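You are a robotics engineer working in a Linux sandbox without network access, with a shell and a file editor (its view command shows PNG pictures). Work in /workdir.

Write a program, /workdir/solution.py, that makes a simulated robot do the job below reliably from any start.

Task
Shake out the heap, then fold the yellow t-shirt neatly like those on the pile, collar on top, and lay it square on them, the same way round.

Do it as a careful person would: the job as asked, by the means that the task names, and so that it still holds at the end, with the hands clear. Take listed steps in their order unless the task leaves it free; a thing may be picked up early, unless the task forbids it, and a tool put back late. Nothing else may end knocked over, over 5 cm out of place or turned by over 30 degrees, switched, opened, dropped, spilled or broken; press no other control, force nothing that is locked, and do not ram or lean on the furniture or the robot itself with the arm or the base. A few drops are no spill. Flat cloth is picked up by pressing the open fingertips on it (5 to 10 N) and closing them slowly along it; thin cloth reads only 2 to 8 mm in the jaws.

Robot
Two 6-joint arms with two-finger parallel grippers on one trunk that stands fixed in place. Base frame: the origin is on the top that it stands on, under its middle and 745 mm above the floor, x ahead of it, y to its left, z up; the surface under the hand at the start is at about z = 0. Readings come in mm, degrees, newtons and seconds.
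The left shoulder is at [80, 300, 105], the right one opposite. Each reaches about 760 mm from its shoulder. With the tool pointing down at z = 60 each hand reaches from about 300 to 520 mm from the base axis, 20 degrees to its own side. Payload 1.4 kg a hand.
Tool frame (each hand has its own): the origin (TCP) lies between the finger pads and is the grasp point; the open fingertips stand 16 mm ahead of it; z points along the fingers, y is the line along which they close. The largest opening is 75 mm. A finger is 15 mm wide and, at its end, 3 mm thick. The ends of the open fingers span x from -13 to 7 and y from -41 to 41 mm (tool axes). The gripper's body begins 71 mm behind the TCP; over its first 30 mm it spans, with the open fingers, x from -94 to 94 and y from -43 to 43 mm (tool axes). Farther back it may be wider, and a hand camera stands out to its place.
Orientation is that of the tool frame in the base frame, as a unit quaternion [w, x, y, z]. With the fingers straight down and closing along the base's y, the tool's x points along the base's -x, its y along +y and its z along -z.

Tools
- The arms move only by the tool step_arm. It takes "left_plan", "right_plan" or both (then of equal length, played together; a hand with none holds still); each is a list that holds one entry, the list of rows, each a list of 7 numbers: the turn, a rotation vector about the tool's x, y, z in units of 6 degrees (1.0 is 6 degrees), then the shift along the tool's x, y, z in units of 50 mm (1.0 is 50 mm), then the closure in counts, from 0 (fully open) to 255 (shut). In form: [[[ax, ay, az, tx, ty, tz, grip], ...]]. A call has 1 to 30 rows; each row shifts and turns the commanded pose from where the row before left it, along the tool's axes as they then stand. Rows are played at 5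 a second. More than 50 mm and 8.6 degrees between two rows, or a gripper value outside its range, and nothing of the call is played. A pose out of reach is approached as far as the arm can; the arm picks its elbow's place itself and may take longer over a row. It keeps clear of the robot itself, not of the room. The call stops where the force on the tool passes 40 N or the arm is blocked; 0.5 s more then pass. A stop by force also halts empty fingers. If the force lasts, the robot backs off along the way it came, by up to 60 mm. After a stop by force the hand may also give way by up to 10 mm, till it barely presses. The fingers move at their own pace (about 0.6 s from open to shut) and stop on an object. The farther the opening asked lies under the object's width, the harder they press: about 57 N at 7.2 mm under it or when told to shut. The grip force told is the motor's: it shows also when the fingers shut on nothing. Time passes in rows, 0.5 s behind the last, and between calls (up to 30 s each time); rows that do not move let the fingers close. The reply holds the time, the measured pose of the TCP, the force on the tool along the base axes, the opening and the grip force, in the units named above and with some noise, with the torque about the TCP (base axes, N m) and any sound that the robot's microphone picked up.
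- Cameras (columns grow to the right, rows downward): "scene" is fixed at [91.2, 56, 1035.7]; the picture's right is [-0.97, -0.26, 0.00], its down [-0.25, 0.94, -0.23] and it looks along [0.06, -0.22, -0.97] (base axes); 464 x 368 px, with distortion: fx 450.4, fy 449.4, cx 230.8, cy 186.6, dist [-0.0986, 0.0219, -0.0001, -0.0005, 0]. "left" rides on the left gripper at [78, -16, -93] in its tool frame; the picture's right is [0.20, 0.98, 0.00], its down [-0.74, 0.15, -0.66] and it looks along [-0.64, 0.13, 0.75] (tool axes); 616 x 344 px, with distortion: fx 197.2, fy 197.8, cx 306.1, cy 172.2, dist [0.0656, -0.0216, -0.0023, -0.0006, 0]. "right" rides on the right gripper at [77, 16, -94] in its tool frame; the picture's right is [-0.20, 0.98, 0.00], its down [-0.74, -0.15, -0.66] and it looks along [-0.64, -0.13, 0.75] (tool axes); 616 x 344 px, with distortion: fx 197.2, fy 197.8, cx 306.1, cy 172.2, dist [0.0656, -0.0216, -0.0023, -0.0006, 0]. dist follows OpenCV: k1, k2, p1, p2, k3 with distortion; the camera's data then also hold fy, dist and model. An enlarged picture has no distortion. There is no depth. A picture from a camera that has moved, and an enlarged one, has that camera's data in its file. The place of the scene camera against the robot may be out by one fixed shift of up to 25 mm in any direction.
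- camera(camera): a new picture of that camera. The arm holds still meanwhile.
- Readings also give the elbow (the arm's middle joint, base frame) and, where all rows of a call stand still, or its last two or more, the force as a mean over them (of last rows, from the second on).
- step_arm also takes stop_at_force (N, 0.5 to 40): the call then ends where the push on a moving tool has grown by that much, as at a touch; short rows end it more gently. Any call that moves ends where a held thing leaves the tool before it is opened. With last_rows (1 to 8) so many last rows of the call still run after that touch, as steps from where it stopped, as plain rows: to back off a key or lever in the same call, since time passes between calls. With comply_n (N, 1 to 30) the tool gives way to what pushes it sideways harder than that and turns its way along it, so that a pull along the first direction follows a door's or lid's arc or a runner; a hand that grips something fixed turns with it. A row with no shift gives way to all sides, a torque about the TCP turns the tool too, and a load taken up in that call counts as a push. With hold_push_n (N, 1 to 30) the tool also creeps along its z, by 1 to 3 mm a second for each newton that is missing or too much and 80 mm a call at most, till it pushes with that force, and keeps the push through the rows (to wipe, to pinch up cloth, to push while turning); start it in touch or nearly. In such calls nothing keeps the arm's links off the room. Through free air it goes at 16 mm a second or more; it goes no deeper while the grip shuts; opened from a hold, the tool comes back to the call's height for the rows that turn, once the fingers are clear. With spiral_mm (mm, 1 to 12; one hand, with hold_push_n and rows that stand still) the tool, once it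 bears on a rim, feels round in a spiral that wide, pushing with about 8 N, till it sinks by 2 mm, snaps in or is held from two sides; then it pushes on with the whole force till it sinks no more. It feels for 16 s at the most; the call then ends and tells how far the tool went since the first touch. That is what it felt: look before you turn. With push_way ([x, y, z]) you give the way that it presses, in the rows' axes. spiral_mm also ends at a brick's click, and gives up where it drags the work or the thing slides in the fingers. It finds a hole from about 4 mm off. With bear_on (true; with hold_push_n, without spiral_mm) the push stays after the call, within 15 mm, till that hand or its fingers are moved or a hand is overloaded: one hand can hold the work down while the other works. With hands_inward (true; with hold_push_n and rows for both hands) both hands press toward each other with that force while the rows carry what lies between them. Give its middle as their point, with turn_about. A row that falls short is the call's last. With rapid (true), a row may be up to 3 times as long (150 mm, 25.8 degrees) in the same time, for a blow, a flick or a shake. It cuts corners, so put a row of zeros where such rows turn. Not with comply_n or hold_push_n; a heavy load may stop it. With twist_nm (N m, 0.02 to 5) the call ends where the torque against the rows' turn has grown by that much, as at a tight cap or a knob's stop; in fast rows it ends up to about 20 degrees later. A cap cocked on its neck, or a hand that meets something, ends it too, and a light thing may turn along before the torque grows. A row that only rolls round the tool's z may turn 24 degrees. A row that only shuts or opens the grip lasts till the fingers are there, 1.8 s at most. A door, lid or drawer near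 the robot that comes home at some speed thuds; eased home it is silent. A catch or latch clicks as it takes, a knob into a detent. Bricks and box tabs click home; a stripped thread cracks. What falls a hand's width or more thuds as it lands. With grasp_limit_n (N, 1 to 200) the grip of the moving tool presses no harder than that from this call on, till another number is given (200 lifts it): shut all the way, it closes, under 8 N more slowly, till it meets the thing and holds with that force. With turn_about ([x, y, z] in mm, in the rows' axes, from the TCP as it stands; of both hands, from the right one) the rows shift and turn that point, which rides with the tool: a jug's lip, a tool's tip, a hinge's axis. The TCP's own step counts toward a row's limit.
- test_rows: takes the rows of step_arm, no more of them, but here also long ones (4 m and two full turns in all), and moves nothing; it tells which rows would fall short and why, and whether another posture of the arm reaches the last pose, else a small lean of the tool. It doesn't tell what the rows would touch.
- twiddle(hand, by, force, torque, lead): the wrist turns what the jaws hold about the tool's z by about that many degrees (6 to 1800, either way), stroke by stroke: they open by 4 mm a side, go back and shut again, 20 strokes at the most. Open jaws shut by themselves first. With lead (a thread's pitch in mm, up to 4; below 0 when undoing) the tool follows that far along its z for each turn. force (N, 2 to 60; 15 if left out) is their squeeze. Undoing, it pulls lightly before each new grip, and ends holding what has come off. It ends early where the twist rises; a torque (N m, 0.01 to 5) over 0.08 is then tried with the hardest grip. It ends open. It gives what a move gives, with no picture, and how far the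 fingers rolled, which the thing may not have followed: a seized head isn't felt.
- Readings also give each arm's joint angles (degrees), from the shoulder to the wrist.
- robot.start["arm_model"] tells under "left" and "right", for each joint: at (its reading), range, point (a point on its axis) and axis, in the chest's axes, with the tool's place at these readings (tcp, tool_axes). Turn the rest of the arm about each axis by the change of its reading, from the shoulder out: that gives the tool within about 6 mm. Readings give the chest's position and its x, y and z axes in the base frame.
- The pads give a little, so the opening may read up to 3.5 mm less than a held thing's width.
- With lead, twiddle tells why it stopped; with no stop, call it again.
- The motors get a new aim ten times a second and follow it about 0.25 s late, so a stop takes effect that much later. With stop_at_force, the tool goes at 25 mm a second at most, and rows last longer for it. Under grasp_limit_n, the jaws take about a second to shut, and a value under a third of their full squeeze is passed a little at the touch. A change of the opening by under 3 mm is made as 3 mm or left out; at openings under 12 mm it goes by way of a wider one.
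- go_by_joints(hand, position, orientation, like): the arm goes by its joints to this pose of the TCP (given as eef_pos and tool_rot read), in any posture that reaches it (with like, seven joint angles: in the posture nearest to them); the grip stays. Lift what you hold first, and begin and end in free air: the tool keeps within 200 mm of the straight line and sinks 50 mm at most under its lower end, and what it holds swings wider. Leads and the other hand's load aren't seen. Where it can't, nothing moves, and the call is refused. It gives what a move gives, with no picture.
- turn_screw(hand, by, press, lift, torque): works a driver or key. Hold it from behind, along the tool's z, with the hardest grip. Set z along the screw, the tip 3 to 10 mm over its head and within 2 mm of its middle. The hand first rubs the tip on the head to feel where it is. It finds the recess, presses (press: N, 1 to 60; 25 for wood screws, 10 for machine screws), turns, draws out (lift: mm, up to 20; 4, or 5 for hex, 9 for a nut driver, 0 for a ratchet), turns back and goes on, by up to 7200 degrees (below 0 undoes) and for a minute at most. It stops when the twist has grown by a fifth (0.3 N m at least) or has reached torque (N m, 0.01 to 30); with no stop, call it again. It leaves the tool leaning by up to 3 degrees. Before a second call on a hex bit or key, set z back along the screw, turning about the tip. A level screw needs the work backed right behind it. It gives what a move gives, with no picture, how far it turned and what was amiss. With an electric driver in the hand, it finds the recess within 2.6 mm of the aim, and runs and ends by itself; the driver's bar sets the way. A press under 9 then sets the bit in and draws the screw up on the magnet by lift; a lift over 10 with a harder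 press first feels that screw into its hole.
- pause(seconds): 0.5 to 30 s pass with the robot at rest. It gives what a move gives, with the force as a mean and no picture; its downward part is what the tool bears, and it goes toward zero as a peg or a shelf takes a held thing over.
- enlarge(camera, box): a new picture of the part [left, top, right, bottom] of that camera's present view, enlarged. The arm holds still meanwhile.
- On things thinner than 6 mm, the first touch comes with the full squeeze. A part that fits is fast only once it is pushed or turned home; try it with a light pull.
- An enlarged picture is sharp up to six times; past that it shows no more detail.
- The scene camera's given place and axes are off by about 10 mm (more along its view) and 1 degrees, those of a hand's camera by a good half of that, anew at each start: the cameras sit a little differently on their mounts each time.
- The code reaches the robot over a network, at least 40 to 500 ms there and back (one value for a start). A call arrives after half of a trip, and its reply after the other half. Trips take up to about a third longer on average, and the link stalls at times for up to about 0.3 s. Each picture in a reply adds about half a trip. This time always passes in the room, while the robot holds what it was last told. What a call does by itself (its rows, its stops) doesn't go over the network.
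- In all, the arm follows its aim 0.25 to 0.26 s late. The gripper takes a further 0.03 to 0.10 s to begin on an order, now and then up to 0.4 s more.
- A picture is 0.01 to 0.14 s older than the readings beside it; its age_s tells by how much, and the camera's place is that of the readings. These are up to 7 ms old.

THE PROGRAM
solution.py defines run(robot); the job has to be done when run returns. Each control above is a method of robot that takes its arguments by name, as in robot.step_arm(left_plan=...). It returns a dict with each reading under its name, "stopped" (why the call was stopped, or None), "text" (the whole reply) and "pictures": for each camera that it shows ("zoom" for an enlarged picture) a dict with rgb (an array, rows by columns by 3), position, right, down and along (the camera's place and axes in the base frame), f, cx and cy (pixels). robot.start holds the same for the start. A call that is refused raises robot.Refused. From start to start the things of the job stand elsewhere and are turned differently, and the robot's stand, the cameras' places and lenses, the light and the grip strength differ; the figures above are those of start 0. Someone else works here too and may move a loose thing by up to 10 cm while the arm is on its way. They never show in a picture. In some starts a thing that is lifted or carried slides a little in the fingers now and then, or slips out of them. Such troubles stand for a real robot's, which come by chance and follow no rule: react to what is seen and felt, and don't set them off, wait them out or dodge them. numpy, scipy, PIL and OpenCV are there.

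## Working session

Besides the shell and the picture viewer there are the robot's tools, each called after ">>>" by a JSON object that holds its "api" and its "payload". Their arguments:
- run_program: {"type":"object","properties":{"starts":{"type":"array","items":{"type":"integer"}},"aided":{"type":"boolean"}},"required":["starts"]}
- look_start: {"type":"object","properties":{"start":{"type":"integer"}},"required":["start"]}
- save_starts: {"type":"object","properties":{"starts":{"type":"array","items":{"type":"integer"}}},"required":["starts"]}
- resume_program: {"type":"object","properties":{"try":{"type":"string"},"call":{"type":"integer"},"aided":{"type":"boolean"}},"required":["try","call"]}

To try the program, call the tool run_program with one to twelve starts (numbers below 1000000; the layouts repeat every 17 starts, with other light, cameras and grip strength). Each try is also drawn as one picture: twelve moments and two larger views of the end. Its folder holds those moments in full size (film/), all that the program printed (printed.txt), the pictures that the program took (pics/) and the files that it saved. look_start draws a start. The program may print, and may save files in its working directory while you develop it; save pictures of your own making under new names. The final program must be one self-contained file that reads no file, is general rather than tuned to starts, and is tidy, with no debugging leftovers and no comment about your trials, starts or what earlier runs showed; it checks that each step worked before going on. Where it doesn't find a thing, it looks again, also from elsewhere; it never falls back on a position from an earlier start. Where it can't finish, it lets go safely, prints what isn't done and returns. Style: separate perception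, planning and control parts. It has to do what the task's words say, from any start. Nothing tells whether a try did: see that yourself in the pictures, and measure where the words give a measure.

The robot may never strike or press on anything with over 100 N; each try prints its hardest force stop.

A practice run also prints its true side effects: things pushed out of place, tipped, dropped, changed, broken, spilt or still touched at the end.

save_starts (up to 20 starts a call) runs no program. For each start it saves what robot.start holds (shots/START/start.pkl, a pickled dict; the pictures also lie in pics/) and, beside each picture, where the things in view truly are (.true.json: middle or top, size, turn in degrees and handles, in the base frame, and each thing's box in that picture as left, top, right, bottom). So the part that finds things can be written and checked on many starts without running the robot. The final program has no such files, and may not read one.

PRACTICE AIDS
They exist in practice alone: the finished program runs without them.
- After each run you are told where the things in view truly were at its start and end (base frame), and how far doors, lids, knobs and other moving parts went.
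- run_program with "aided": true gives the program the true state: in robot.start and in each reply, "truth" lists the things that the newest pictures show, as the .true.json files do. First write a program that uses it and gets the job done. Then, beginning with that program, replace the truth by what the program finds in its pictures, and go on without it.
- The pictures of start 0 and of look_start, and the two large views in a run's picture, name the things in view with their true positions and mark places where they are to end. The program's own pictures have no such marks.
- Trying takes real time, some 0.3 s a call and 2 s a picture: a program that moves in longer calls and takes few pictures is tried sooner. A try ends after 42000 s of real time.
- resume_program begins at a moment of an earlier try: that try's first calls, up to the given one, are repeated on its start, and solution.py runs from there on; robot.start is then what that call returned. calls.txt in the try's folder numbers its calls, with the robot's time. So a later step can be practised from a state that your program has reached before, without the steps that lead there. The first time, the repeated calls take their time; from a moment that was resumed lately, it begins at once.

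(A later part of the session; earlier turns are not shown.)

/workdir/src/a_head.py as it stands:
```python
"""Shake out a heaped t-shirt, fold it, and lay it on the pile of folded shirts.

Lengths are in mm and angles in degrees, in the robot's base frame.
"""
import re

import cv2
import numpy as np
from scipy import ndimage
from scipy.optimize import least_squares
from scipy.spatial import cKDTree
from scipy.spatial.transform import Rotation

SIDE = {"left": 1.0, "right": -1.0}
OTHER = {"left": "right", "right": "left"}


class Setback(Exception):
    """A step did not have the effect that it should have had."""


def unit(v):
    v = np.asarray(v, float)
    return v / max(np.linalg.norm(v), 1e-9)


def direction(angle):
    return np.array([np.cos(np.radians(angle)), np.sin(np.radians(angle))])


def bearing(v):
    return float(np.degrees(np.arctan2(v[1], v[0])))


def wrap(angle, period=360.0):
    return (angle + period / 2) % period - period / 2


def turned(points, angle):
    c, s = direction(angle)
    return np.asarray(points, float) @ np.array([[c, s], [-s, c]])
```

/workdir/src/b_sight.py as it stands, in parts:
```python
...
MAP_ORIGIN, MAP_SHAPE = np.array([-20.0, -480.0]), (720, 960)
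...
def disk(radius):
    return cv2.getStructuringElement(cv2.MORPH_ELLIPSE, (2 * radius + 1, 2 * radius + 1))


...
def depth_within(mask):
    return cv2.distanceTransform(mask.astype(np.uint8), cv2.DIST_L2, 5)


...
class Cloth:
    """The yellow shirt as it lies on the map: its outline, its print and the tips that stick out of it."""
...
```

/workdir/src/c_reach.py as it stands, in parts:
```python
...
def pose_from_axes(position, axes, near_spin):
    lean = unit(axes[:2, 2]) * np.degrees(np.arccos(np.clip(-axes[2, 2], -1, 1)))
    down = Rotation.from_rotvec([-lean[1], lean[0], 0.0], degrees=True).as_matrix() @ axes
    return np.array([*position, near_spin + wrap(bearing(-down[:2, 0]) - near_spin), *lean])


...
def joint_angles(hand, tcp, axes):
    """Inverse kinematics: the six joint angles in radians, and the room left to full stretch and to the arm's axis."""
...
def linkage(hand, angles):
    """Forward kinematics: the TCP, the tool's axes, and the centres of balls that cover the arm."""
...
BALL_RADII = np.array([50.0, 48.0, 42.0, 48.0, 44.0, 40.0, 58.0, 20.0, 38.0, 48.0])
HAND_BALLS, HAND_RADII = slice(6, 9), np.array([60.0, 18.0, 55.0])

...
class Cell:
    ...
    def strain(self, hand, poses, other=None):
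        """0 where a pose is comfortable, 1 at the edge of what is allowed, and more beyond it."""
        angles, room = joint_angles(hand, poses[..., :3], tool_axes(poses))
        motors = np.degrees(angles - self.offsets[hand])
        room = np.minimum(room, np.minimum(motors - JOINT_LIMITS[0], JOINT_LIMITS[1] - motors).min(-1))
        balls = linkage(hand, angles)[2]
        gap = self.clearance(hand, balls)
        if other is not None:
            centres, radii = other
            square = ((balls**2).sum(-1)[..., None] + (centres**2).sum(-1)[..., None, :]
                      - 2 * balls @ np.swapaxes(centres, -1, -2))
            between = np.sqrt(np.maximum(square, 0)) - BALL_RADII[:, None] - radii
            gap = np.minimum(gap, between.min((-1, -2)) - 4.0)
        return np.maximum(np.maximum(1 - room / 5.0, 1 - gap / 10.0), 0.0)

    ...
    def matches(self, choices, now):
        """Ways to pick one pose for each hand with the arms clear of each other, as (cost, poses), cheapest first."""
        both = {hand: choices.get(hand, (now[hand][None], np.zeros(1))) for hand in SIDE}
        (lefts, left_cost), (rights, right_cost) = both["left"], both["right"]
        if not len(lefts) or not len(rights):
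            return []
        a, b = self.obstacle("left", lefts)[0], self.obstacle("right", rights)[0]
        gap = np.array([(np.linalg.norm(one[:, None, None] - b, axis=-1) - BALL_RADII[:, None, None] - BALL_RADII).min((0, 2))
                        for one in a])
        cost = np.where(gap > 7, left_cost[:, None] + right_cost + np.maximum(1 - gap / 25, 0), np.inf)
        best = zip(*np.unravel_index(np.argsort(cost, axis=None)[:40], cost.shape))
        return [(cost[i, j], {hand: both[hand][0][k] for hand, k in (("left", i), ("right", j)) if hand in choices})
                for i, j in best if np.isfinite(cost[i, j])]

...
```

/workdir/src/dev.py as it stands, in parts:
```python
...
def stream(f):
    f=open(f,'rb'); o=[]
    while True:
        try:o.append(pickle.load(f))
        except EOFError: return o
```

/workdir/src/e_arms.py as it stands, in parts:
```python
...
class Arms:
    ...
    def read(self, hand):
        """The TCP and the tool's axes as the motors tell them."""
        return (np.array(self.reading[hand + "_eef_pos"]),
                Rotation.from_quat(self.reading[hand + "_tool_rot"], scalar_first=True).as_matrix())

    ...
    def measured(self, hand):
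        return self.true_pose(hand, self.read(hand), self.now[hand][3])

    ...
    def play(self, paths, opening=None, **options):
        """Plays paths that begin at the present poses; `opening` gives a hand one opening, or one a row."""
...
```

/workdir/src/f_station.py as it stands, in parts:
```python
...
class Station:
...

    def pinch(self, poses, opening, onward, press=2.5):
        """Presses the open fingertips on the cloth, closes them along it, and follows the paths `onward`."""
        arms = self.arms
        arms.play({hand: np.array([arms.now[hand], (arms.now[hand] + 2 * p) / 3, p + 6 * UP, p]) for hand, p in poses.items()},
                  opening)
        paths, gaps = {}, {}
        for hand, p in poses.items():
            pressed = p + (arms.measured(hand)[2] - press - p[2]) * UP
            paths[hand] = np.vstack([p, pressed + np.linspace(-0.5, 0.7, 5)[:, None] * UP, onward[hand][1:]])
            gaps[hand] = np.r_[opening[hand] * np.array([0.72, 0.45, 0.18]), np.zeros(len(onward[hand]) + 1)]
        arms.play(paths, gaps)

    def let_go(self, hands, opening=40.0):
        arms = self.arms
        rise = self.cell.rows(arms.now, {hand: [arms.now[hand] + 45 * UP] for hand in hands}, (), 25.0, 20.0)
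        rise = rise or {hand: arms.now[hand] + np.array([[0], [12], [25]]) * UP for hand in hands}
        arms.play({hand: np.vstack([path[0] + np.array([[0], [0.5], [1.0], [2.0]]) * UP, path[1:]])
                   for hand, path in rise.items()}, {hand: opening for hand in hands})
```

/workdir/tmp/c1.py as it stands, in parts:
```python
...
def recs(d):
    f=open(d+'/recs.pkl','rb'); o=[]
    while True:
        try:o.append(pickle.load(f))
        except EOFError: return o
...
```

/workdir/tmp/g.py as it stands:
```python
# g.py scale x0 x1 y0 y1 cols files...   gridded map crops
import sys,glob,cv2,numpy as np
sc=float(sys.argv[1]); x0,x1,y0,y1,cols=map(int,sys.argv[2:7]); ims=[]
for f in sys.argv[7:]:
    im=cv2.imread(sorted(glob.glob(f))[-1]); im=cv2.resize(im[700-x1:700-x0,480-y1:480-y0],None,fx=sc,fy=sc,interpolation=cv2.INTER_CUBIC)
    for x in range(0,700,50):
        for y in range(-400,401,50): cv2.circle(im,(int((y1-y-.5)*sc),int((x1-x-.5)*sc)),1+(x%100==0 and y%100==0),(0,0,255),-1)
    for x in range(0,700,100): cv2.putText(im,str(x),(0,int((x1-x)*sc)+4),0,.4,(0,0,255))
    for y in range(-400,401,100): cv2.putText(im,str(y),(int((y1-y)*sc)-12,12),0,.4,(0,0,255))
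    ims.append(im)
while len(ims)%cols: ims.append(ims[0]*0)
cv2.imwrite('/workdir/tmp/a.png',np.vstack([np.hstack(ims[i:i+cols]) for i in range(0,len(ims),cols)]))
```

```bash
cd /workdir; python tmp/maps.py 011_start4,011_start3,011_start6,011_start15,011_start8,011_start10 op1 3 0.6; python - <<'E'
import json,glob
f=sorted(glob.glob('/workdir/shots/3/pics/*scene*.true.json'))[0]
print(open(f).read()[:3000])
E
```

```text
{"time_s": 0.0, "things": [{"name": "yellow t-shirt", "centre": [270.0, 39.0, 28.0], "corners": [[160.0, 85.0, 13.0], [289.0, -72.0, 11.0], [396.0, 28.0, 8.0], [244.0, 135.0, 38.0]], "top_z": 73.0, "own_corners": [[205.0, 37.0, 2.0], [259.0, -38.0, 2.0], [296.0, -54.0, 1.0], [203.0, 104.0, 1.0]], "lies_open": 0.2, "neck": [372.0, 50.0, 2.0], "box": [194, 187, 284, 291]}, {"name": "folded pink t-shirt", "centre": [94.0, 536.0, 39.0], "size": [189.0, 229.0, 21.0], "yaw": -92.0, "tilt": 0, "foot_top_z": [29.0, 50.0], "box": [278, -6, 390, 70]}, {"name": "folded green t-shirt", "centre": [104.0, 537.0, 18.0], "size": [189.0, 229.0, 21.0], "yaw": -95.0, "tilt": 0, "foot_top_z": [6.0, 30.0], "box": [288, 33, 391, 58]}, {"name": "shirt board", "centre": [100.0, 540.0, 4.0], "size": [220.0, 270.0, 8.0], "yaw": -93.0, "tilt": 0, "foot_top_z": [0.0, 8.0], "box": [263, -6, 409, 109]}]}
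```

View /workdir/tmp/a.png

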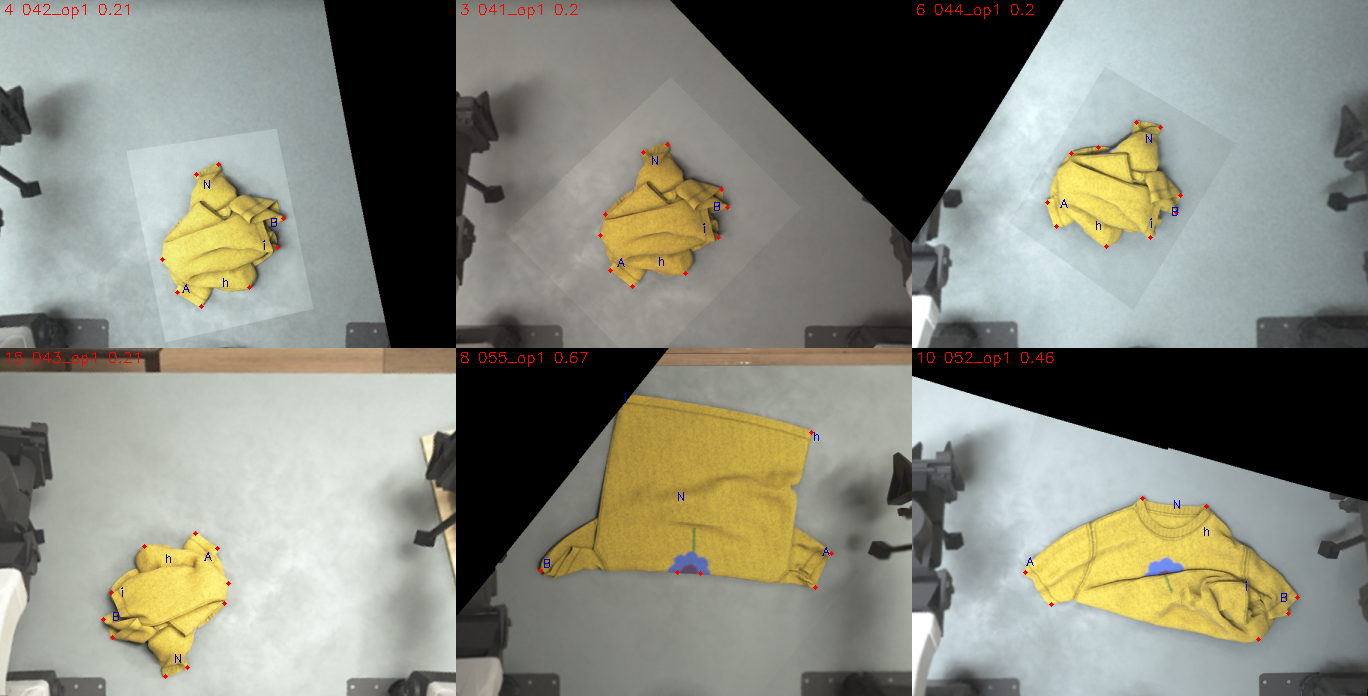

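```bash
cd /workdir; ls runs/005_start0/pics runs/009_start3/pics | head -80
```

```text
runs/005_start0/pics:
000_left.json
000_left.png
000_right.json
000_right.png
000_scene.json
000_scene.png
003_right.json
003_right.png
006_right.json
006_right.png
008_right.json
008_right.png
012_right.json
012_right.png
013_scene.json
013_scene.png
015_right.json
015_right.png

runs/009_start3/pics:
000_left.json
000_left.png
000_right.json
000_right.png
000_scene.json
000_scene.png
002_scene.json
002_scene.png
003_zoom.json
003_zoom.png
004_zoom.json
004_zoom.png
005_zoom.json
005_zoom.png
006_zoom.json
006_zoom.png
009_zoom.json
009_zoom.png
010_right.json
010_right.png
015_zoom.json
015_zoom.png
016_right.json
016_right.png
021_zoom.json
021_zoom.png
022_right.json
022_right.png
027_zoom.json
027_zoom.png
028_right.json
028_right.png
032_zoom.json
032_zoom.png
033_right.json
033_right.png
038_zoom.json
038_zoom.png
039_right.json
039_right.png
044_zoom.json
044_zoom.png
045_right.json
045_right.png
051_zoom.json
051_zoom.png
052_left.json
052_left.png
057_zoom.json
057_zoom.png
058_left.json
058_left.png
062_zoom.json
062_zoom.png
063_left.json
063_left.png
068_zoom.json
068_zoom.png
069_left.json
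```

```bash
cd /workdir; python tmp/maps.py 011_start4,011_start3,011_start6,011_start15,011_start8,011_start10 op2,op3 4 0.5
```

```text
(no output)
```

View /workdir/tmp/a.png

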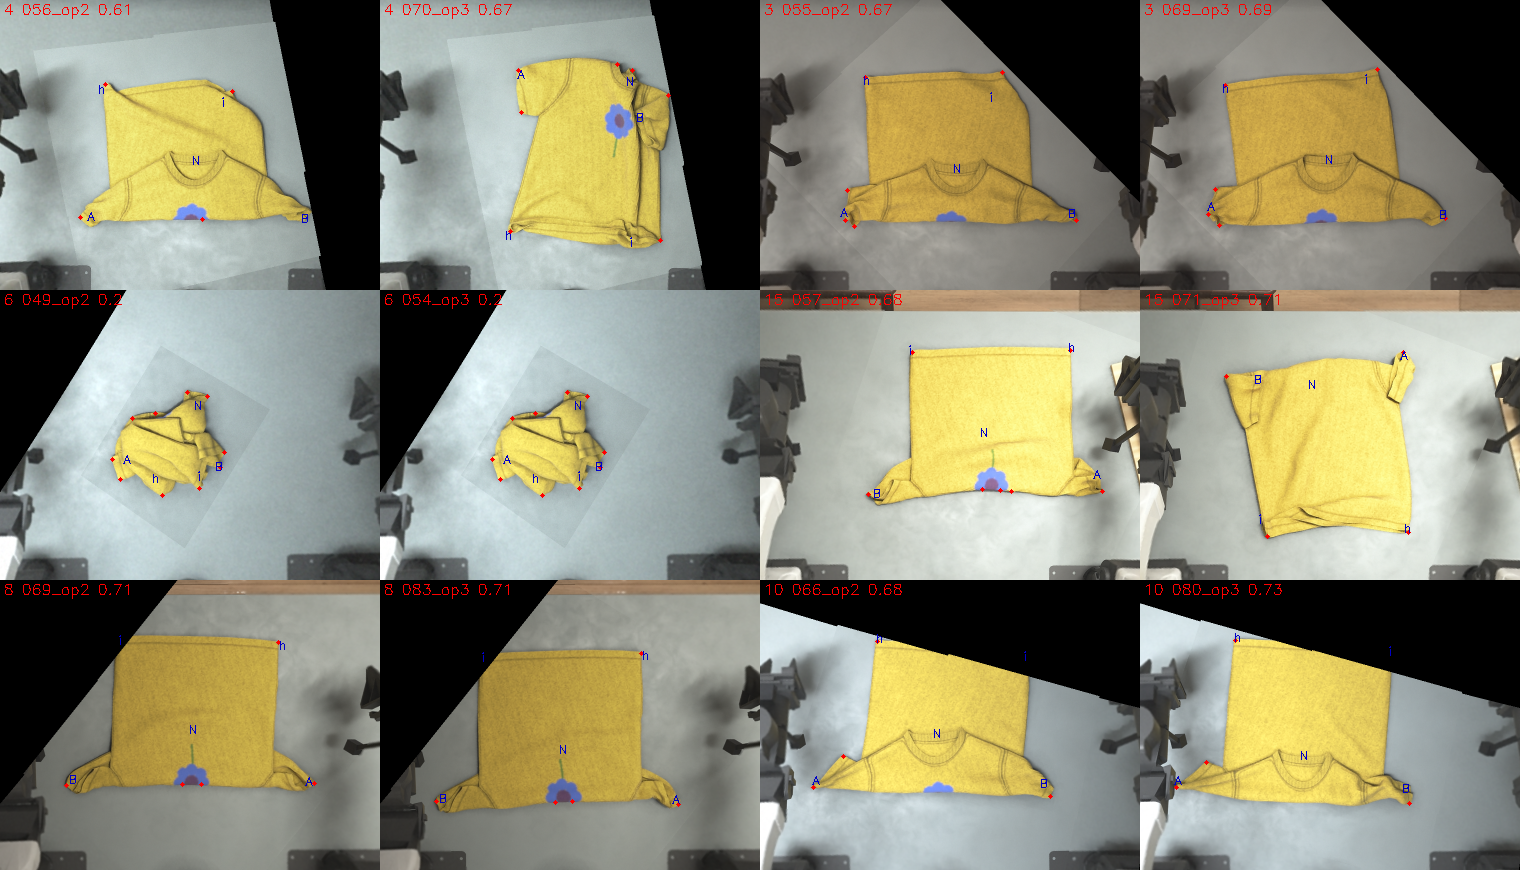

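```bash
cd /workdir; cat > tmp/c11.py <<'E'
import sys,glob; sys.path.insert(0,'/workdir/src')
from f_station import *
from dev import stream
def balls(r,h):
    q=joint_angles(h,np.array(r[h+'_eef_pos']),Rotation.from_quat(r[h+'_tool_rot'],scalar_first=True).as_matrix())[0]
    return linkage(h,q)
for d in sorted(glob.glob('/workdir/runs/'+sys.argv[1]+'_*')):
    R=stream(d+'/recs.pkl')
    for n,name,kw,r in R:
        if name!='step_arm': continue
        (ta,aa,a),(tb,ab,b)=balls(r,'left'),balls(r,'right')
        G=np.linalg.norm(a[:,None]-b,axis=-1)-BALL_RADII[:,None]-BALL_RADII
        tx=[l for l in r['text'].split('\n') if 'other arm' in l or 'meet' in l]
        if tx or G.min()<25:
            i,j=np.unravel_index(G.argmin(),G.shape)
            print(d[-11:],n,'gap',G.min().round(),i,j,tx[0][:230] if tx else '', (r['stopped'] or '')[:50])
            if tx: print('    L',pose_from_axes(ta,aa,0).round(),'R',pose_from_axes(tb,ab,0).round(),len(kw['left_plan'][0]))
E
python tmp/c11.py 011 | cut -c1-330 | head -50; grep -h "# pair" runs/011_start6/log.txt runs/011_start4/log.txt | cut -c1-260
```

```text
/011_start0 69 gap 10.0 6 6  
/011_start1 67 gap 9.0 4 6 left hand out of reach, approached as far as the arm can: row 8 (row 8: the arm would meet the other arm; short by 34.0 mm and 15.0 degrees) 
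    L [326.  67. 132. -69.  26.  21.] R [ 327. -144.  126.   17.   53.   26.] 10
/011_start1 68 gap 21.0 4 6  
/011_start1 73 gap 16.0 4 6 left hand out of reach, approached as far as the arm can: row 8 (row 8: the arm would meet the other arm; short by 39.0 mm and 17.0 degrees) 
    L [332.  73. 130. -69.  28.  21.] R [ 319. -143.  127.   18.   53.   29.] 10
/011_start1 74 gap 16.0 4 6  
011_start10 39 gap 25.0 6 4  
011_start10 40 gap 21.0 6 4  
011_start10 41 gap 14.0 6 6  
011_start14 48 gap 13.0 7 7  
011_start14 49 gap 3.0 6 7  
011_start14 50 gap -12.0 6 6  
011_start14 51 gap -20.0 6 6  stopped in row 2 (right hand): the force on the to
011_start15 39 gap 5.0 4 7 right hand out of reach, approached as far as the arm can: row 10 (row 10: the arm would meet the other arm; short by 5.0 mm and 1.0 degrees) 
    L [174. 185.  85. -73.  14.  33.] R [321.  44.  91.  13.  32.  39.] 11
011_start15 40 gap 6.0 4 7  
011_start15 46 gap 17.0 6 6  
/011_start3 36 gap 45.0 4 4 stopped in row 7 (left hand): the arm was blocked (arm near the other arm); the commanded pose is now the measured one stopped in row 7 (left hand): the arm was blocked 
    L [271. 169. 128. -55.  33.  -2.] R [ 365. -147.  122.   21.   64.  -30.] 10
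/011_start4 38 gap 2.0 4 3 right hand out of reach, approached as far as the arm can: row 6 (row 6: the arm would meet the other arm; short by 16.0 mm and 8.0 degrees) 
    L [217. 119. 125. -51.  34.  -4.] R [ 340. -140.  132.   28.   58.  -40.] 10
/011_start4 39 gap 6.0 4 3  
/011_start6 40 gap 49.0 6 4 left hand out of reach, approached as far as the arm can: row 8 (row 8: the arm would meet the other arm; short by 7.0 mm and 3.0 degrees) stopped in row 8 (left hand): the arm was blocked 
    L [319. 182. 132. -24.  39. -17.] R [ 355. -128.  135.   75.   47.  -34.] 10
/011_start6 45 gap 12.0 6 4 left hand out of reach, approached as far as the arm can: row 8 (row 8: the arm would meet the other arm; short by 20.0 mm and 9.0 degrees) 
    L [315. 155. 133. -85.   5. -41.] R [309. -83. 135.  40.  38. -30.] 10
/011_start6 46 gap 21.0 6 4  
/011_start6 50 gap 11.0 6 4 left hand out of reach, approached as far as the arm can: row 7 (row 7: the arm would meet the other arm; short by 4.0 mm and 2.0 degrees) 
    L [316. 154. 131. -84.   6. -39.] R [311. -88. 136.  40.  40. -31.] 10
/011_start6 51 gap 22.0 6 4  
/011_start7 44 gap 8.0 7 6  
/011_start7 45 gap 16.0 7 6  
/011_start7 56 gap 10.0 3 4  
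/011_start7 57 gap 9.0 7 8  
/011_start7 58 gap 1.0 7 6  
/011_start7 59 gap -1.0 7 6  stopped in row 1 (right hand): the force on the to
/011_start7 62 gap -1.0 7 6  
/011_start7 63 gap 20.0 7 6  
# pair {'left': array([267.6, 137.7,  15. , -30.7,  27.5, -16.3]), 'right': array([313.5, -50.8,  15.1, 100.5,   1.5,  -7.9])} {'left': np.float64(-44.6832506548731), 'right': np.float64(86.54145733368438)} 178.97792780444783
# pair {'left': array([301.9, 146.5,  15.4, -90.7,  -0.3, -24. ]), 'right': array([297.1, -50.9,  14.5,  42.5,   0. ,   0. ])} {'left': np.float64(-86.45166555105618), 'right': np.float64(46.770363327074655)} 182.4274462482981
# pair {'left': array([301.9, 146.5,  15.4, -90.7,  -0.3, -24. ]), 'right': array([297. , -50.9,  14.5,  42.6,   0. ,   0. ])} {'left': np.float64(-86.45166555105618), 'right': np.float64(46.797625013920104)} 182.42230831764115
# pair {'left': array([140.8,  48. ,  14.5, -69.4,   0. ,  -0. ]), 'right': array([295.2, -71.8,  15.1,  36.6,  -6.4,  -4.8])} {'left': np.float64(-120.0), 'right': np.float64(-16.39800388396465)} 180.47229744494138
# pair {'left': array([158.3,  75. ,  14.5,  35.2,   0. ,   0. ]), 'right': array([282.3, -82.9,  15.4, -10.1, -15.8,   2.8])} {'left': np.float64(0.18890123901297784), 'right': np.float64(-45.081820827798985)} 185.7636514097095
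# pair {'left': array([460.3, 165.7,  15.1, -61.7,   3.8,  -7. ]), 'right': array([447.1, -78.7,  15.1,  50.6,   5.1,   6.2])} {'left': np.float64(-58.543228273584084), 'right': np.float64(53.809469276171555)} 229.8483510691724
```

```bash
cd /workdir; cat > tmp/c12.py <<'E'
import sys,glob,re; sys.path.insert(0,'/workdir/src')
from f_station import *
from dev import stream
def balls(h,p,R): return linkage(h,joint_angles(h,p,R.as_matrix())[0])[2]
for d in sorted(glob.glob('/workdir/runs/'+sys.argv[1]+'_*')):
    R=stream(d+'/recs.pkl'); prev=None
    for n,name,kw,r in R:
        if name!='step_arm': continue
        if prev:
            B={}
            N=len((kw.get('left_plan') or kw.get('right_plan'))[0])
            for h in SIDE:
                p=np.array(prev[h+'_eef_pos']); Q=Rotation.from_quat(prev[h+'_tool_rot'],scalar_first=True); B[h]=[balls(h,p,Q)]
                for w in np.array(kw.get(h+'_plan',[np.zeros((N,7))])[0]):
                    p=p+Q.apply(w[3:6]*50);Q=Q*Rotation.from_rotvec(w[:3]*6,degrees=True); B[h].append(balls(h,p,Q))
            o=[]
            for a,b in zip(B['left'],B['right']):
                G=np.linalg.norm(a[:,None]-b,axis=-1)-BALL_RADII[:,None]-BALL_RADII; o.append((int(G.min()),)+np.unravel_index(G.argmin(),G.shape))
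            tx=[l for l in r['text'].split('\n') if 'other arm' in l]
            if tx or min(o)[0]<30: print(d[-8:],n,(re.search(r'row \d+',tx[0]).group(0)+(' B' if r['stopped'] else '')) if tx else 'ok',' '.join(f'{k}:{g}({i}{j})' for k,(g,i,j) in enumerate(o) if g<32 and (tx or g==min(o)[0])))
        prev=r
E
python tmp/c12.py 011 | cut -c1-200; python tmp/c12.py 006 | cut -c1-200 | head -20
```

```text
1_start0 69 ok 17:19(66)
1_start0 70 ok 0:10(66)
1_start1 67 row 8 6:23(46) 7:11(46) 8:10(46) 9:13(46) 10:17(44)
1_start1 68 ok 0:8(46) 1:8(46) 2:8(46) 3:8(46)
1_start1 69 ok 0:21(46)
1_start1 73 row 8 6:25(46) 7:14(46) 8:13(46) 9:15(46) 10:26(66)
1_start1 74 ok 4:13(46)
1_start1 75 ok 0:15(46)
_start10 39 ok 8:13(64)
_start10 40 ok 0:24(64)
_start10 41 ok 8:5(84)
_start10 42 ok 0:13(66)
_start14 48 ok 10:3(77)
_start14 49 ok 2:5(67) 3:5(67)
_start14 50 ok 1:0(67) 2:0(67) 3:0(67) 4:0(67) 5:0(67)
_start14 51 ok 0:-12(66)
_start14 54 ok 0:-20(66)
_start14 55 ok 0:28(88) 1:28(88) 2:28(88) 3:28(88)
_start14 56 ok 0:25(88) 1:25(88) 2:25(88) 3:25(88) 4:25(88) 5:25(88)
_start14 57 ok 0:26(88)
_start15 39 row 10 8:17(47) 9:8(47) 10:1(47) 11:8(47)
_start15 40 ok 0:4(47) 1:4(47) 2:4(47) 3:4(47) 4:4(47) 5:4(47)
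_start15 41 ok 0:5(47)
_start15 46 ok 15:22(66)
_start15 47 ok 0:16(66)
_start16 66 ok 9:11(64)
_start16 70 ok 3:7(75)
1_start3 36 row 7 B 6:6(43) 7:5(43) 8:12(42)
1_start4 38 row 6 5:30(64) 6:0(43) 7:4(65) 8:10(42) 9:19(47) 10:23(47)
1_start4 39 ok 0:1(43) 1:1(43) 2:1(43) 3:1(43)
1_start4 40 ok 0:6(43)
1_start4 59 ok 9:8(64)
1_start6 40 row 8 B 7:12(64) 8:10(64) 9:14(64) 10:24(64)
1_start6 45 row 8 7:11(64) 8:2(64) 9:17(64)
1_start6 46 ok 0:11(64) 1:11(64) 2:11(64) 3:11(64)
1_start6 47 ok 0:21(64)
1_start6 50 row 7 6:31(64) 7:7(64) 8:5(64) 9:23(64)
1_start6 51 ok 0:10(64) 1:10(64) 2:10(64) 3:10(64)
1_start6 52 ok 0:21(64)
1_start7 43 ok 7:25(76)
1_start7 44 ok 2:7(76) 3:7(76)
1_start7 45 ok 0:8(76) 1:8(76) 2:8(76) 3:8(76) 4:8(76) 5:8(76)
1_start7 48 ok 6:9(75)
1_start7 56 ok 9:15(34)
1_start7 57 ok 0:10(34) 1:10(34) 2:10(34) 3:10(34)
1_start7 58 ok 1:8(78) 2:8(78) 3:8(78) 4:8(78) 5:8(78)
1_start7 59 ok 0:1(76)
1_start7 62 ok 0:0(76)
1_start7 63 ok 0:-1(76)
1_start7 64 ok 0:20(76)
1_start8 42 ok 11:27(34)
6_start1 4 ok 0:14(46)
6_start1 5 ok 0:16(46) 1:16(46) 2:16(46) 3:16(46) 4:16(46)
6_start1 6 ok 3:15(44)
_start10 4 ok 0:25(43)
_start10 6 ok 3:5(64)
_start10 11 ok 1:23(64) 4:23(64)
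_start10 13 ok 9:6(64)
_start10 14 ok 0:5(64) 1:5(64) 2:5(64)
_start10 15 ok 1:27(64)
_start14 6 ok 5:9(64)
6_start3 4 ok 0:25(66)
6_start3 6 ok 4:8(64)
6_start3 11 ok 11:19(64)
6_start4 4 ok 0:18(66) 1:18(66)
6_start4 5 ok 0:17(66) 1:17(66) 2:17(66) 3:17(66) 4:17(66)
6_start4 6 ok 4:7(64)
6_start5 4 ok 6:26(46)
6_start5 11 row 5 2:5(66) 3:11(46) 4:6(36) 5:-18(36) 6:-21(36) 7:-5(36) 8:15(36)
6_start5 12 ok 0:-1(36) 1:-1(36) 2:-1(36)
6_start5 13 row 1 0:2(36) 1:21(36) 2:28(36)
```

```bash
cd /workdir; python tmp/g.py 1.45 160 380 -220 320 2 'runs/011_start3/map_*op3.png' 'runs/011_start4/map_*op2.png' 'runs/011_start10/map_*op2.png' 'runs/011_start10/map_*op3.png' 'runs/011_start10/map_*op1.png' 'runs/011_start3/map_*op2.png'
```

```text
(no output)
```

View /workdir/tmp/a.png

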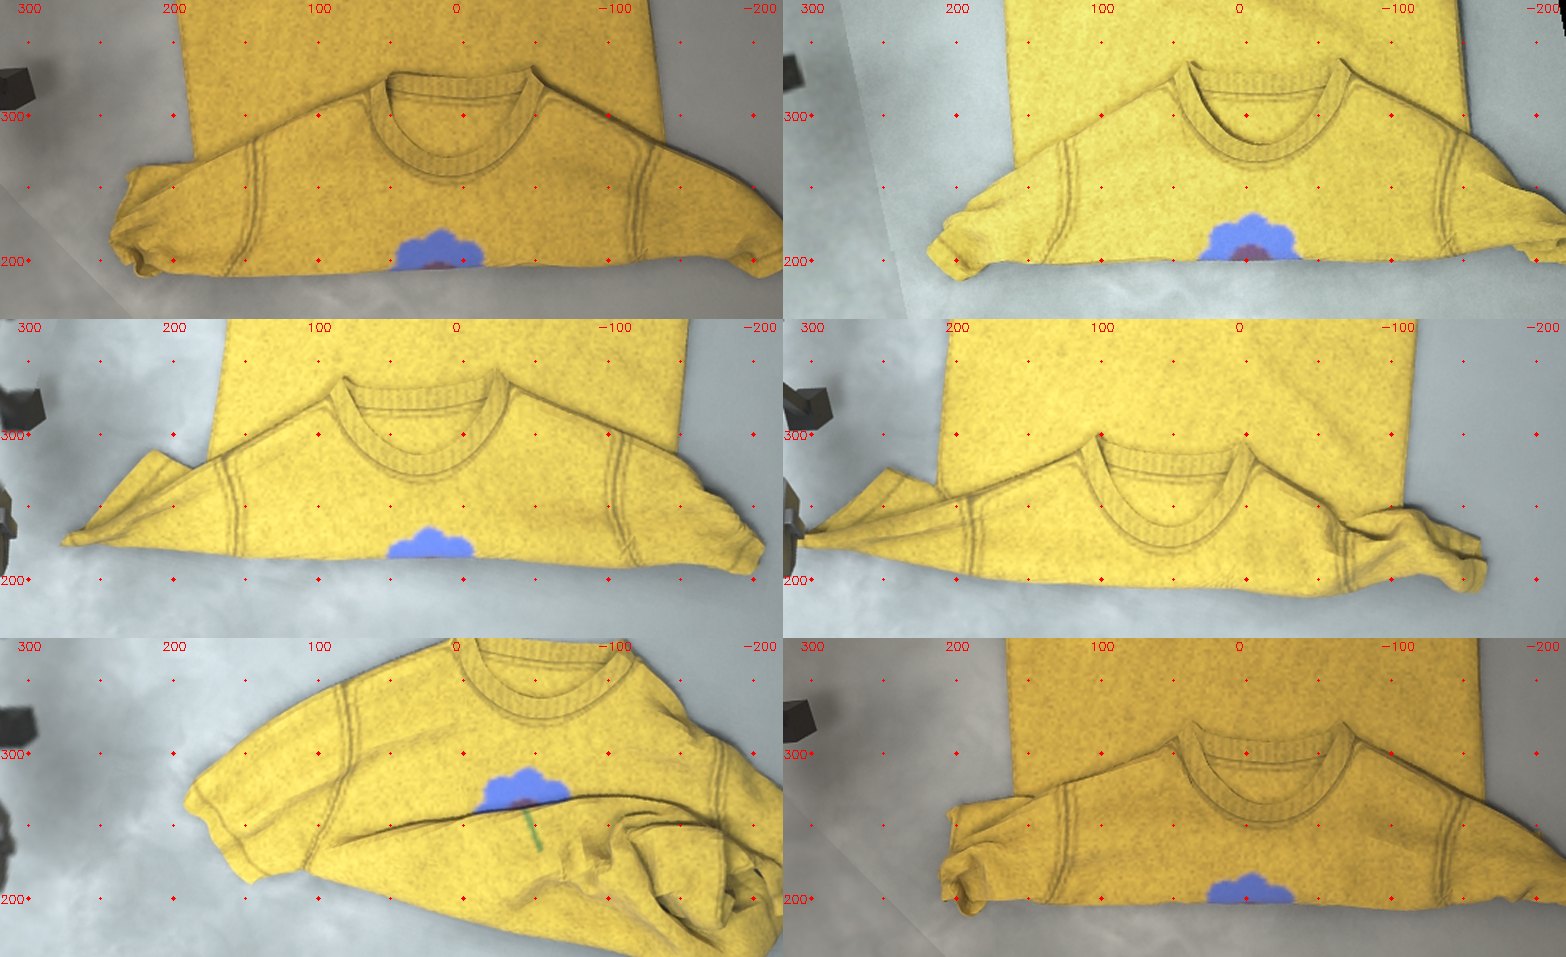

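```bash
cd /workdir
python - <<'E'
import re
s=open('/workdir/src/c_reach.py').read()
s=s.replace("between.min((-1, -2)) - 4.0)","between.min((-1, -2)) - ARM_GAP)")
s=s.replace("np.where(gap > 7, left_cost[:, None] + right_cost + np.maximum(1 - gap / 25, 0), np.inf)","np.where(gap > ARM_GAP + 4, left_cost[:, None] + right_cost + np.maximum(2 - gap / 25, 0), np.inf)")
s=s.replace("HAND_BALLS, HAND_RADII =","ARM_GAP = 20.0\nHAND_BALLS, HAND_RADII =")
open('/workdir/src/c_reach.py','w').write(s)
E
cat > src/g_shirt.py <<'E'
from b_sight import *
# =============================================================================
# Perception: the parts of the shirt
# =============================================================================
# Points of the shirt are (u, v): u runs from the hem to the collar, v across from the middle.

LENGTH, HALF_WIDTH = 415.0, 161.0
ARMPIT, SHOULDER, NECK_SIDE = np.array([258.0, HALF_WIDTH]), np.array([366.0, 137.0]), np.array([404.0, 61.0])


class Frame:
    """A place and a heading on the table."""

    def __init__(self, origin, heading):
        self.origin, self.heading = np.asarray(origin, float), float(heading)

    def place(self, points):
        return self.origin + turned(points, self.heading)

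    def local(self, points):
        return turned(np.asarray(points) - self.origin, -self.heading)


def with_normals(line):
    steps = np.gradient(line, axis=0)
    return np.c_[line, np.degrees(np.arctan2(steps[:, 1], steps[:, 0])) + 90]


def neck_lines():
    """The seams and edges round the front of the neck, as groups of (u, v, direction across the line)."""
    arc = direction(np.linspace(105, 255, 15)).T
    lines = [[404.0, 0.0] + arc * [58, 61], [412.0, 0.0] + arc * [53, 49]]
    for side in ([1, 1], [1, -1]):
        lines += [np.linspace(NECK_SIDE, SHOULDER, 8)[:-1] * side]
    return [with_normals(line) for line in lines]


def dark_lines(rgb, mask):
    """For twelve directions, how clearly a dark line runs across them at or near each cell."""
    light = cv2.GaussianBlur(np.log(rgb.astype(np.float32).sum(-1) + 20), (0, 0), 1.2)
    (xx, xy), yy = np.gradient(np.gradient(light, axis=0)), np.gradient(np.gradient(light, axis=1), axis=1)
    layers = []
    for c, s in direction(np.arange(0, 180, 15)).T:
        stroke = cv2.line(np.zeros((11, 11), np.float32), *[(round(5 + k * c), round(5 - k * s)) for k in (-5, 5)], 1.0)
        bend = cv2.filter2D((c * c * xx + 2 * c * s * xy + s * s * yy).astype(np.float32), -1, stroke / stroke.sum())
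        clear = np.clip(bend / np.median(abs(bend[mask])) / 6 - 0.4, 0, 1) * mask
        layers.append(cv2.GaussianBlur(cv2.dilate(clear.astype(np.float32), disk(2)), (0, 0), 1.0))
    return np.array(layers)


def find_neckline(cloth):
    """The frame of the shirt's upper front if that lies on top, and how well its lines show there (0 to 1)."""
    low, high = (cloth.outline.min(0) - MAP_ORIGIN).astype(int), (cloth.outline.max(0) - MAP_ORIGIN).astype(int)
    part = np.s_[low[0]:high[0], low[1]:high[1]]
    layers = dark_lines(cloth.rgb[part], cloth.inside[part] > 0)[:, ::2, ::2]
    rows, columns = layers.shape[1:]
    layers = np.pad(layers, ((0, 0), (80, 80), (80, 80)))
    lines, middle = np.vstack(neck_lines()), np.array([380.0, 0.0])
    best = (None, 0.0)
    for heading in range(0, 360, 3):
        cells = np.round(turned(lines[:, :2] - middle, heading) / 2).astype(int) + 80
        across = np.round((lines[:, 2] + heading) / 15).astype(int) % 12
        score = sum(layers[k, i:i + rows, j:j + columns] for k, (i, j) in zip(across, cells)) / len(lines)
        if score.max() > best[1]:
            point = MAP_ORIGIN + low + 2 * np.array(np.unravel_index(score.argmax(), score.shape))
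            best = (Frame(point - turned(middle, heading), heading), float(score.max()))
    return best
E
cat > tmp/lm.py <<'E'
import sys,glob,time; sys.path.insert(0,'/workdir/src')
from g_shirt import *
from dev import stream
class T: pass
def load(f):
    t=T(); t.rgb=np.ascontiguousarray(cv2.imread(f)[::-1,::-1,::-1]); t.seen=ndimage.binary_closing(t.rgb.max(-1)>0,iterations=2); return t
def each(pat):
    for d in sorted(glob.glob('/workdir/runs/'+pat)):
        try: M=stream(d+'/maps.pkl')
        except FileNotFoundError: continue
        for f,marks,lines,truth in M:
            y=[t for t in truth or [] if 'yellow' in t['name']]
            yield d.split('/')[-1]+' '+f[4:-4],load(d+'/'+f),y[0] if y else None
E
cat > tmp/c13.py <<'E'
from lm import *
for name,t,tr in each('011_*'):
    c=Cloth(t); t0=time.time(); F,s=find_neckline(c)
    print(name[9:],round(s,2),round(F.heading),F.local(tr['neck'][:2]).round(),round(time.time()-t0,1),end=' | ')
E
cd tmp; python c13.py
```

```text
0 048_op0 0.44 174 [445.  42.] 0.0 | 0 057_op1 0.39 45 [ 388. -132.] 0.1 | 0 066_op2 0.35 27 [ 185. -219.] 0.0 | 0 080_op3 0.43 288 [404. 102.] 0.1 | 1 054_op0 0.48 159 [454.  54.] 0.0 | 1 066_op1 0.47 303 [295. 177.] 0.0 | 1 072_op2 0.47 303 [295. 177.] 0.1 | 1 078_op3 0.48 303 [295. 177.] 0.1 | 10 038_op0 0.44 150 [294. -67.] 0.0 | 10 052_op1 0.69 0 [401.  -4.] 0.1 | 10 066_op2 0.88 3 [406.  -2.] 0.1 | 10 080_op3 0.72 354 [411.   2.] 0.1 | 14 038_op0 0.42 141 [316. -75.] 0.0 | 14 047_op1 0.45 336 [326. 210.] 0.1 | 14 060_op2 0.42 105 [430.  85.] 0.0 | 14 069_op3 0.37 9 [423. -16.] 0.1 | 15 038_op0 0.44 312 [ 360. -113.] 0.0 | 15 043_op1 0.44 318 [ 354. -113.] 0.0 | 15 057_op2 0.36 186 [281. 173.] 0.1 | 15 071_op3 0.43 330 [628.  58.] 0.1 | 16 043_op0 0.44 180 [311.  29.] 0.0 | 16 054_op1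 0.45 204 [418.  78.] 0.1 | 16 063_op2 0.38 204 [420. -39.] 0.0 | 16 076_op3 0.71 297 [400.  -9.] 0.1 | 3 035_op0 0.39 12 [433.  48.] 0.0 | 3 041_op1 0.4 132 [ 359. -110.] 0.0 | 3 055_op2 0.85 0 [396.   1.] 0.1 | 3 069_op3 0.75 0 [407.  -5.] 0.1 | 4 037_op0 0.46 132 [ 374. -104.] 0.0 | 4 042_op1 0.46 132 [ 374. -104.] 0.0 | 4 056_op2 0.86 3 [397.  -2.] 0.1 | 4 070_op3 0.48 135 [364.   6.] 0.1 | 6 039_op0 0.41 132 [300. -59.] 0.0 | 6 044_op1 0.41 126 [307. -70.] 0.0 | 6 049_op2 0.41 132 [300. -59.] 0.0 | 6 054_op3 0.42 126 [306. -71.] 0.0 | 7 033_op0 0.41 225 [238.  -4.] 0.0 | 7 042_op1 0.46 213 [ 217. -159.] 0.0 | 7 055_op2 0.55 87 [345. -99.] 0.0 | 7 069_op3 0.52 18 [571.  23.] 0.0 | 8 041_op0 0.45 297 [ 354. -102.] 0.0 | 8 055_op1 0.4 237 [480. 203.] 0.1 | 8 069_op2 0.4 186 [ 254. -170.] 0.1 | 8 083_op3 0.41 252 [536. 168.] 0.1 | 9 044_op0 0.47 96 [ 345. -100.] 0.0 | 9 053_op1 0.43 18 [395. 199.] 0.1 | 9 062_op2 0.42 351 [313. 181.] 0.1 | 9 071_op3 0.46 342 [306. 169.] 0.1 | 
```

```bash
cd /workdir; python - <<'E'
s=open('/workdir/src/f_station.py').read()
a=s.index("    def pinch(self"); b=s.index("    def let_go")
s=s[:a]+'''    def pinch(self, poses, opening, onward, press=2.5):
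        """Presses the open fingertips on the cloth, closes them while sliding to where `onward` begins, and follows that."""
        arms = self.arms
        arms.play({hand: np.array([arms.now[hand], (arms.now[hand] + 2 * p) / 3, p + 6 * UP, p]) for hand, p in poses.items()},
                  opening)
        paths, gaps = {}, {}
        for hand, p in poses.items():
            pressed = p + (arms.measured(hand)[2] - press - p[2]) * UP
            slide = np.array([0.45, 0.75, 1.0, 1.0, 1.0])[:, None] * (onward[hand][0] - p)
            paths[hand] = np.vstack([p, pressed + slide + np.linspace(-0.5, 0.7, 5)[:, None] * UP, onward[hand][1:]])
            gaps[hand] = np.r_[opening[hand] * np.array([0.8, 0.5, 0.2]), np.zeros(len(onward[hand]) + 1)]
        arms.play(paths, gaps)

'''+s[b:]
open('/workdir/src/f_station.py','w').write(s)
E
grep -A12 "# pair" runs/011_start3/log.txt | cut -c1-210 | sed -n 14,40p; python - <<'E'
import pickle
s=pickle.load(open('/workdir/shots/3/start.pkl','rb'))
print([j['range'] for j in s['arm_model']['left']['joints']] if 'joints' in s['arm_model']['left'] else s['arm_model']['left'])
E
cat > tmp/c14.py <<'E'
from lm import *
for name,t,tr in each('011_*'):
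    if not name.endswith('op0'): continue
    c=Cloth(t); hsv=cv2.cvtColor(cv2.GaussianBlur(t.rgb,(0,0),1).astype(np.float32),cv2.COLOR_RGB2HSV)
    hull=cv2.fillPoly(np.zeros(MAP_SHAPE,np.uint8),[cv2.convexHull((c.outline-MAP_ORIGIN)[:,::-1].astype(np.int32))],1)
    m=depth_within(hull)>25; o=(depth_within(1-hull)>10)&(depth_within(1-hull)<60)&t.seen
    print(name[9:12],np.percentile(hsv[m],[1,50,99],axis=0).T.round(2).tolist(),'table',np.percentile(hsv[o],[50,99],axis=0).T.round(2).tolist())
E
cd tmp; python c14.py
```

```text
44 step_arm real=451 t=75.1 left_plan=18 right_plan=18 rapid=True | l [549.5, 228.5, 445.3] F=[-1, 1, -2] gap=2.7 | r [545.9, 45.2, 453.0] F=[-2, -2, -2] gap=2.3
45 step_arm real=594 t=82.3 left_plan=16 right_plan=16 stop_at_force=7 | l [553.4, 367.6, 446.1] F=[0, -2, 0] gap=2.3 | r [547.8, -100.7, 455.6] F=[-1, -1, -1] gap=2.3 STOP stopped in row 16 (right hand): the f
# span 461.6756189874995
46 camera real=596 t=None camera=left TRUE own=[[576, 296, 166], [554, -3, 166], [561, -109, 464], [575, 368, 454]] neck=[582, 134, 377] open=0.15 top=472.0
47 camera real=600 t=None camera=right TRUE own=[[577, 298, 167], [554, 0, 164], [561, -109, 464], [575, 368, 454]] neck=[582, 134, 377] open=0.15 top=472.0
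# lay 195 -20
48 step_arm real=692 t=86.7 left_plan=17 right_plan=17 rapid=True | l [200.0, 206.9, 19.4] F=[1, 0, 1] gap=2.3 | r [190.8, -241.2, 22.8] F=[2, 0, 3] gap=2.3
49 step_arm real=731 t=88.6 left_plan=5 right_plan=5 | l [198.0, 206.0, 63.5] F=[0, 0, -2] gap=40.6 | r [186.9, -241.7, 64.8] F=[0, 0, -2] gap=40.2
50 step_arm real=738 t=90.4 left_plan=6 right_plan=6 rapid=True | l [450.2, 314.7, 116.6] F=[0, 0, 2] gap=40.6 | r [441.3, -300.9, 114.8] F=[1, 1, 1] gap=40.2
51 camera real=739 t=None camera=scene TRUE own=[[479, 168, 11], [446, -87, 2], [213, -242, 9], [215, 211, 5]] neck=[304, -13, 6] open=0.67 top=29.0
--
# pair {'left': array([ 198.8,  189.8,   14.5, -101.7,   -0. ,   -0. ]), 'right': array([ 200. , -241.1,   15.4,  -21.9,   14.8,   -6. ])} {'left': np.float64(-103.20261639626432), 'right': np.float64(-23.44417
56 step_arm real=749 t=94.0 left_plan=9 right_plan=9 rapid=True | l [202.4, 190.9, 76.8] F=[0, -1, 0] gap=40.6 | r [192.0, -236.2, 79.7] F=[1, 1, 1] gap=40.2
57 step_arm real=778 t=95.7 left_plan=3 right_plan=3 | l [205.0, 193.2, 17.5] F=[-3, -2, 19] gap=43.3 | r [191.4, -235.3, 17.2] F=[-4, -3, 25] gap=42.5
58 step_arm real=1069 t=104.8 left_plan=15 right_plan=15 rapid=True | l [552.4, 347.2, 446.9] F=[0, -1, 0] gap=3.5 | r [546.8, -70.9, 457.3] F=[-3, -3, -2] gap=3.5
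59 step_arm real=1109 t=106.4 left_plan=5 right_plan=5 stop_at_force=7 | l [553.7, 357.7, 445.8] F=[1, -1, 0] gap=3.5 | r [548.5, -82.1, 456.4] F=[-2, -1, -2] gap=3.5 STOP stopped in row 3 (right hand): the for
# span 433.0782876708193
60 camera real=1111 t=None camera=left TRUE own=[[575, 325, 185], [555, 19, 168], [558, -84, 478], [552, 366, 429]] neck=[591, 138, 363] open=0.17 top=478.0
61 camera real=1114 t=None camera=right TRUE own=[[576, 327, 187], [557, 22, 166], [558, -84, 478], [552, 365, 429]] neck=[589, 138, 362] open=0.17 top=478.0
# lay 195 0
62 step_arm real=1205 t=110.8 left_plan=16 right_plan=16 rapid=True | l [197.3, 214.5, 21.1] F=[0, 0, 0] gap=3.5 | r [187.9, -212.2, 20.5] F=[0, 0, 2] gap=3.1
63 step_arm real=1233 t=112.6 left_plan=5 right_plan=5 | l [194.2, 216.1, 63.5] F=[0, 0, -2] gap=39.4 | r [185.5, -211.7, 62.5] F=[-1, 0, -2] gap=40.2
64 step_arm real=1238 t=114.8 left_plan=8 right_plan=8 rapid=True | l [447.3, 310.3, 115.3] F=[0, 0, 1] gap=39.4 | r [439.8, -304.8, 115.8] F=[0, 0, 2] gap=40.2
65 camera real=1238 t=None camera=scene TRUE own=[[464, 210, 2], [482, -77, 2], [211, -225, 7], [227, 237, 6]] neck=[321, 4, 7] open=0.69 top=27.0
{'at': [0.26, 24.95, 0.0, 72.23, 82.71, 89.68, 0.53], 'range': [[-148.0, 173.0], [-88.0, 118.0], [0.0, 0.0], [2.0, 175.0], [-88.0, 88.0], [2.0, 178.0], [-118.0, 118.0]], 'point': [[60.0, 300.0, -40.9], [80.0, 299.9, 0.0], [80.0, 299.9, 0.0], [191.3, 299.4, 239.4], [441.9, 298.2, 268.3], [481.6, 298.1, 194.4], [442.1, 298.1, 159.0]], 'axis': [[0.0, 0.0, -1.0], [0.0045, 1.0, 0.0], [0.0, 0.0, 0.0], [0.0045, 1.0, 0.0], [0.0045, 1.0, 0.0], [1.0, -0.0045, 0.0019], [-0.0018, 0.0056, 1.0]], 'slides': [False, False, False, False, False, False, False], 'tcp': [398.4, 297.1, 27.9], 'tool_axes': [[-1.0, -0.0047, -0.0018], [-0.0047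, 1.0, -0.0056], [0.0018, -0.0056, -1.0]]}
0 0 [[50.0, 57.05, 64.95], [0.43, 0.53, 0.58], [92.0, 225.0, 248.0]] table [[184.62, 188.57], [0.12, 0.13], [210.0, 241.0]]
1 0 [[39.27, 59.45, 60.67], [0.3, 0.47, 0.63], [89.0, 254.0, 255.0]] table [[140.0, 300.0], [0.02, 0.03], [247.0, 255.0]]
10  [[45.42, 49.86, 55.04], [0.5, 0.57, 0.6], [121.0, 237.0, 255.0]] table [[191.25, 196.67], [0.08, 0.09], [200.0, 234.0]]
14  [[42.5, 46.1, 49.32], [0.57, 0.64, 0.66], [95.0, 220.0, 244.0]] table [[69.23, 76.0], [0.07, 0.08], [178.0, 201.0]]
15  [[43.92, 49.01, 54.29], [0.5, 0.6, 0.64], [126.41, 237.0, 253.0]] table [[100.0, 120.0], [0.04, 0.05], [207.0, 240.0]]
16  [[42.86, 47.37, 50.27], [0.41, 0.61, 0.63], [84.0, 216.0, 243.0]] table [[142.5, 153.33], [0.05, 0.05], [182.0, 222.0]]
3 0 [[40.56, 42.62, 44.68], [0.58, 0.64, 0.66], [97.0, 190.0, 218.0]] table [[46.67, 53.33], [0.06, 0.07], [150.0, 172.0]]
4 0 [[46.23, 51.63, 56.95], [0.49, 0.57, 0.61], [112.0, 225.0, 242.0]] table [[171.43, 184.0], [0.07, 0.08], [197.0, 224.0]]
6 0 [[46.83, 51.49, 54.31], [0.49, 0.57, 0.59], [108.07, 231.0, 253.0]] table [[186.32, 194.29], [0.09, 0.1], [203.0, 241.0]]
7 0 [[40.0, 46.52, 50.74], [0.51, 0.61, 0.64], [65.16, 224.0, 246.0]] table [[77.14, 94.29], [0.04, 0.05], [182.0, 206.0]]
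8 0 [[41.69, 44.82, 47.62], [0.55, 0.64, 0.66], [56.0, 173.0, 199.0]] table [[75.0, 86.67], [0.06, 0.07], [143.0, 163.0]]
9 0 [[48.36, 51.96, 55.97], [0.48, 0.56, 0.58], [79.0, 206.0, 228.0]] table [[193.33, 197.14], [0.11, 0.12], [180.0, 208.0]]
```

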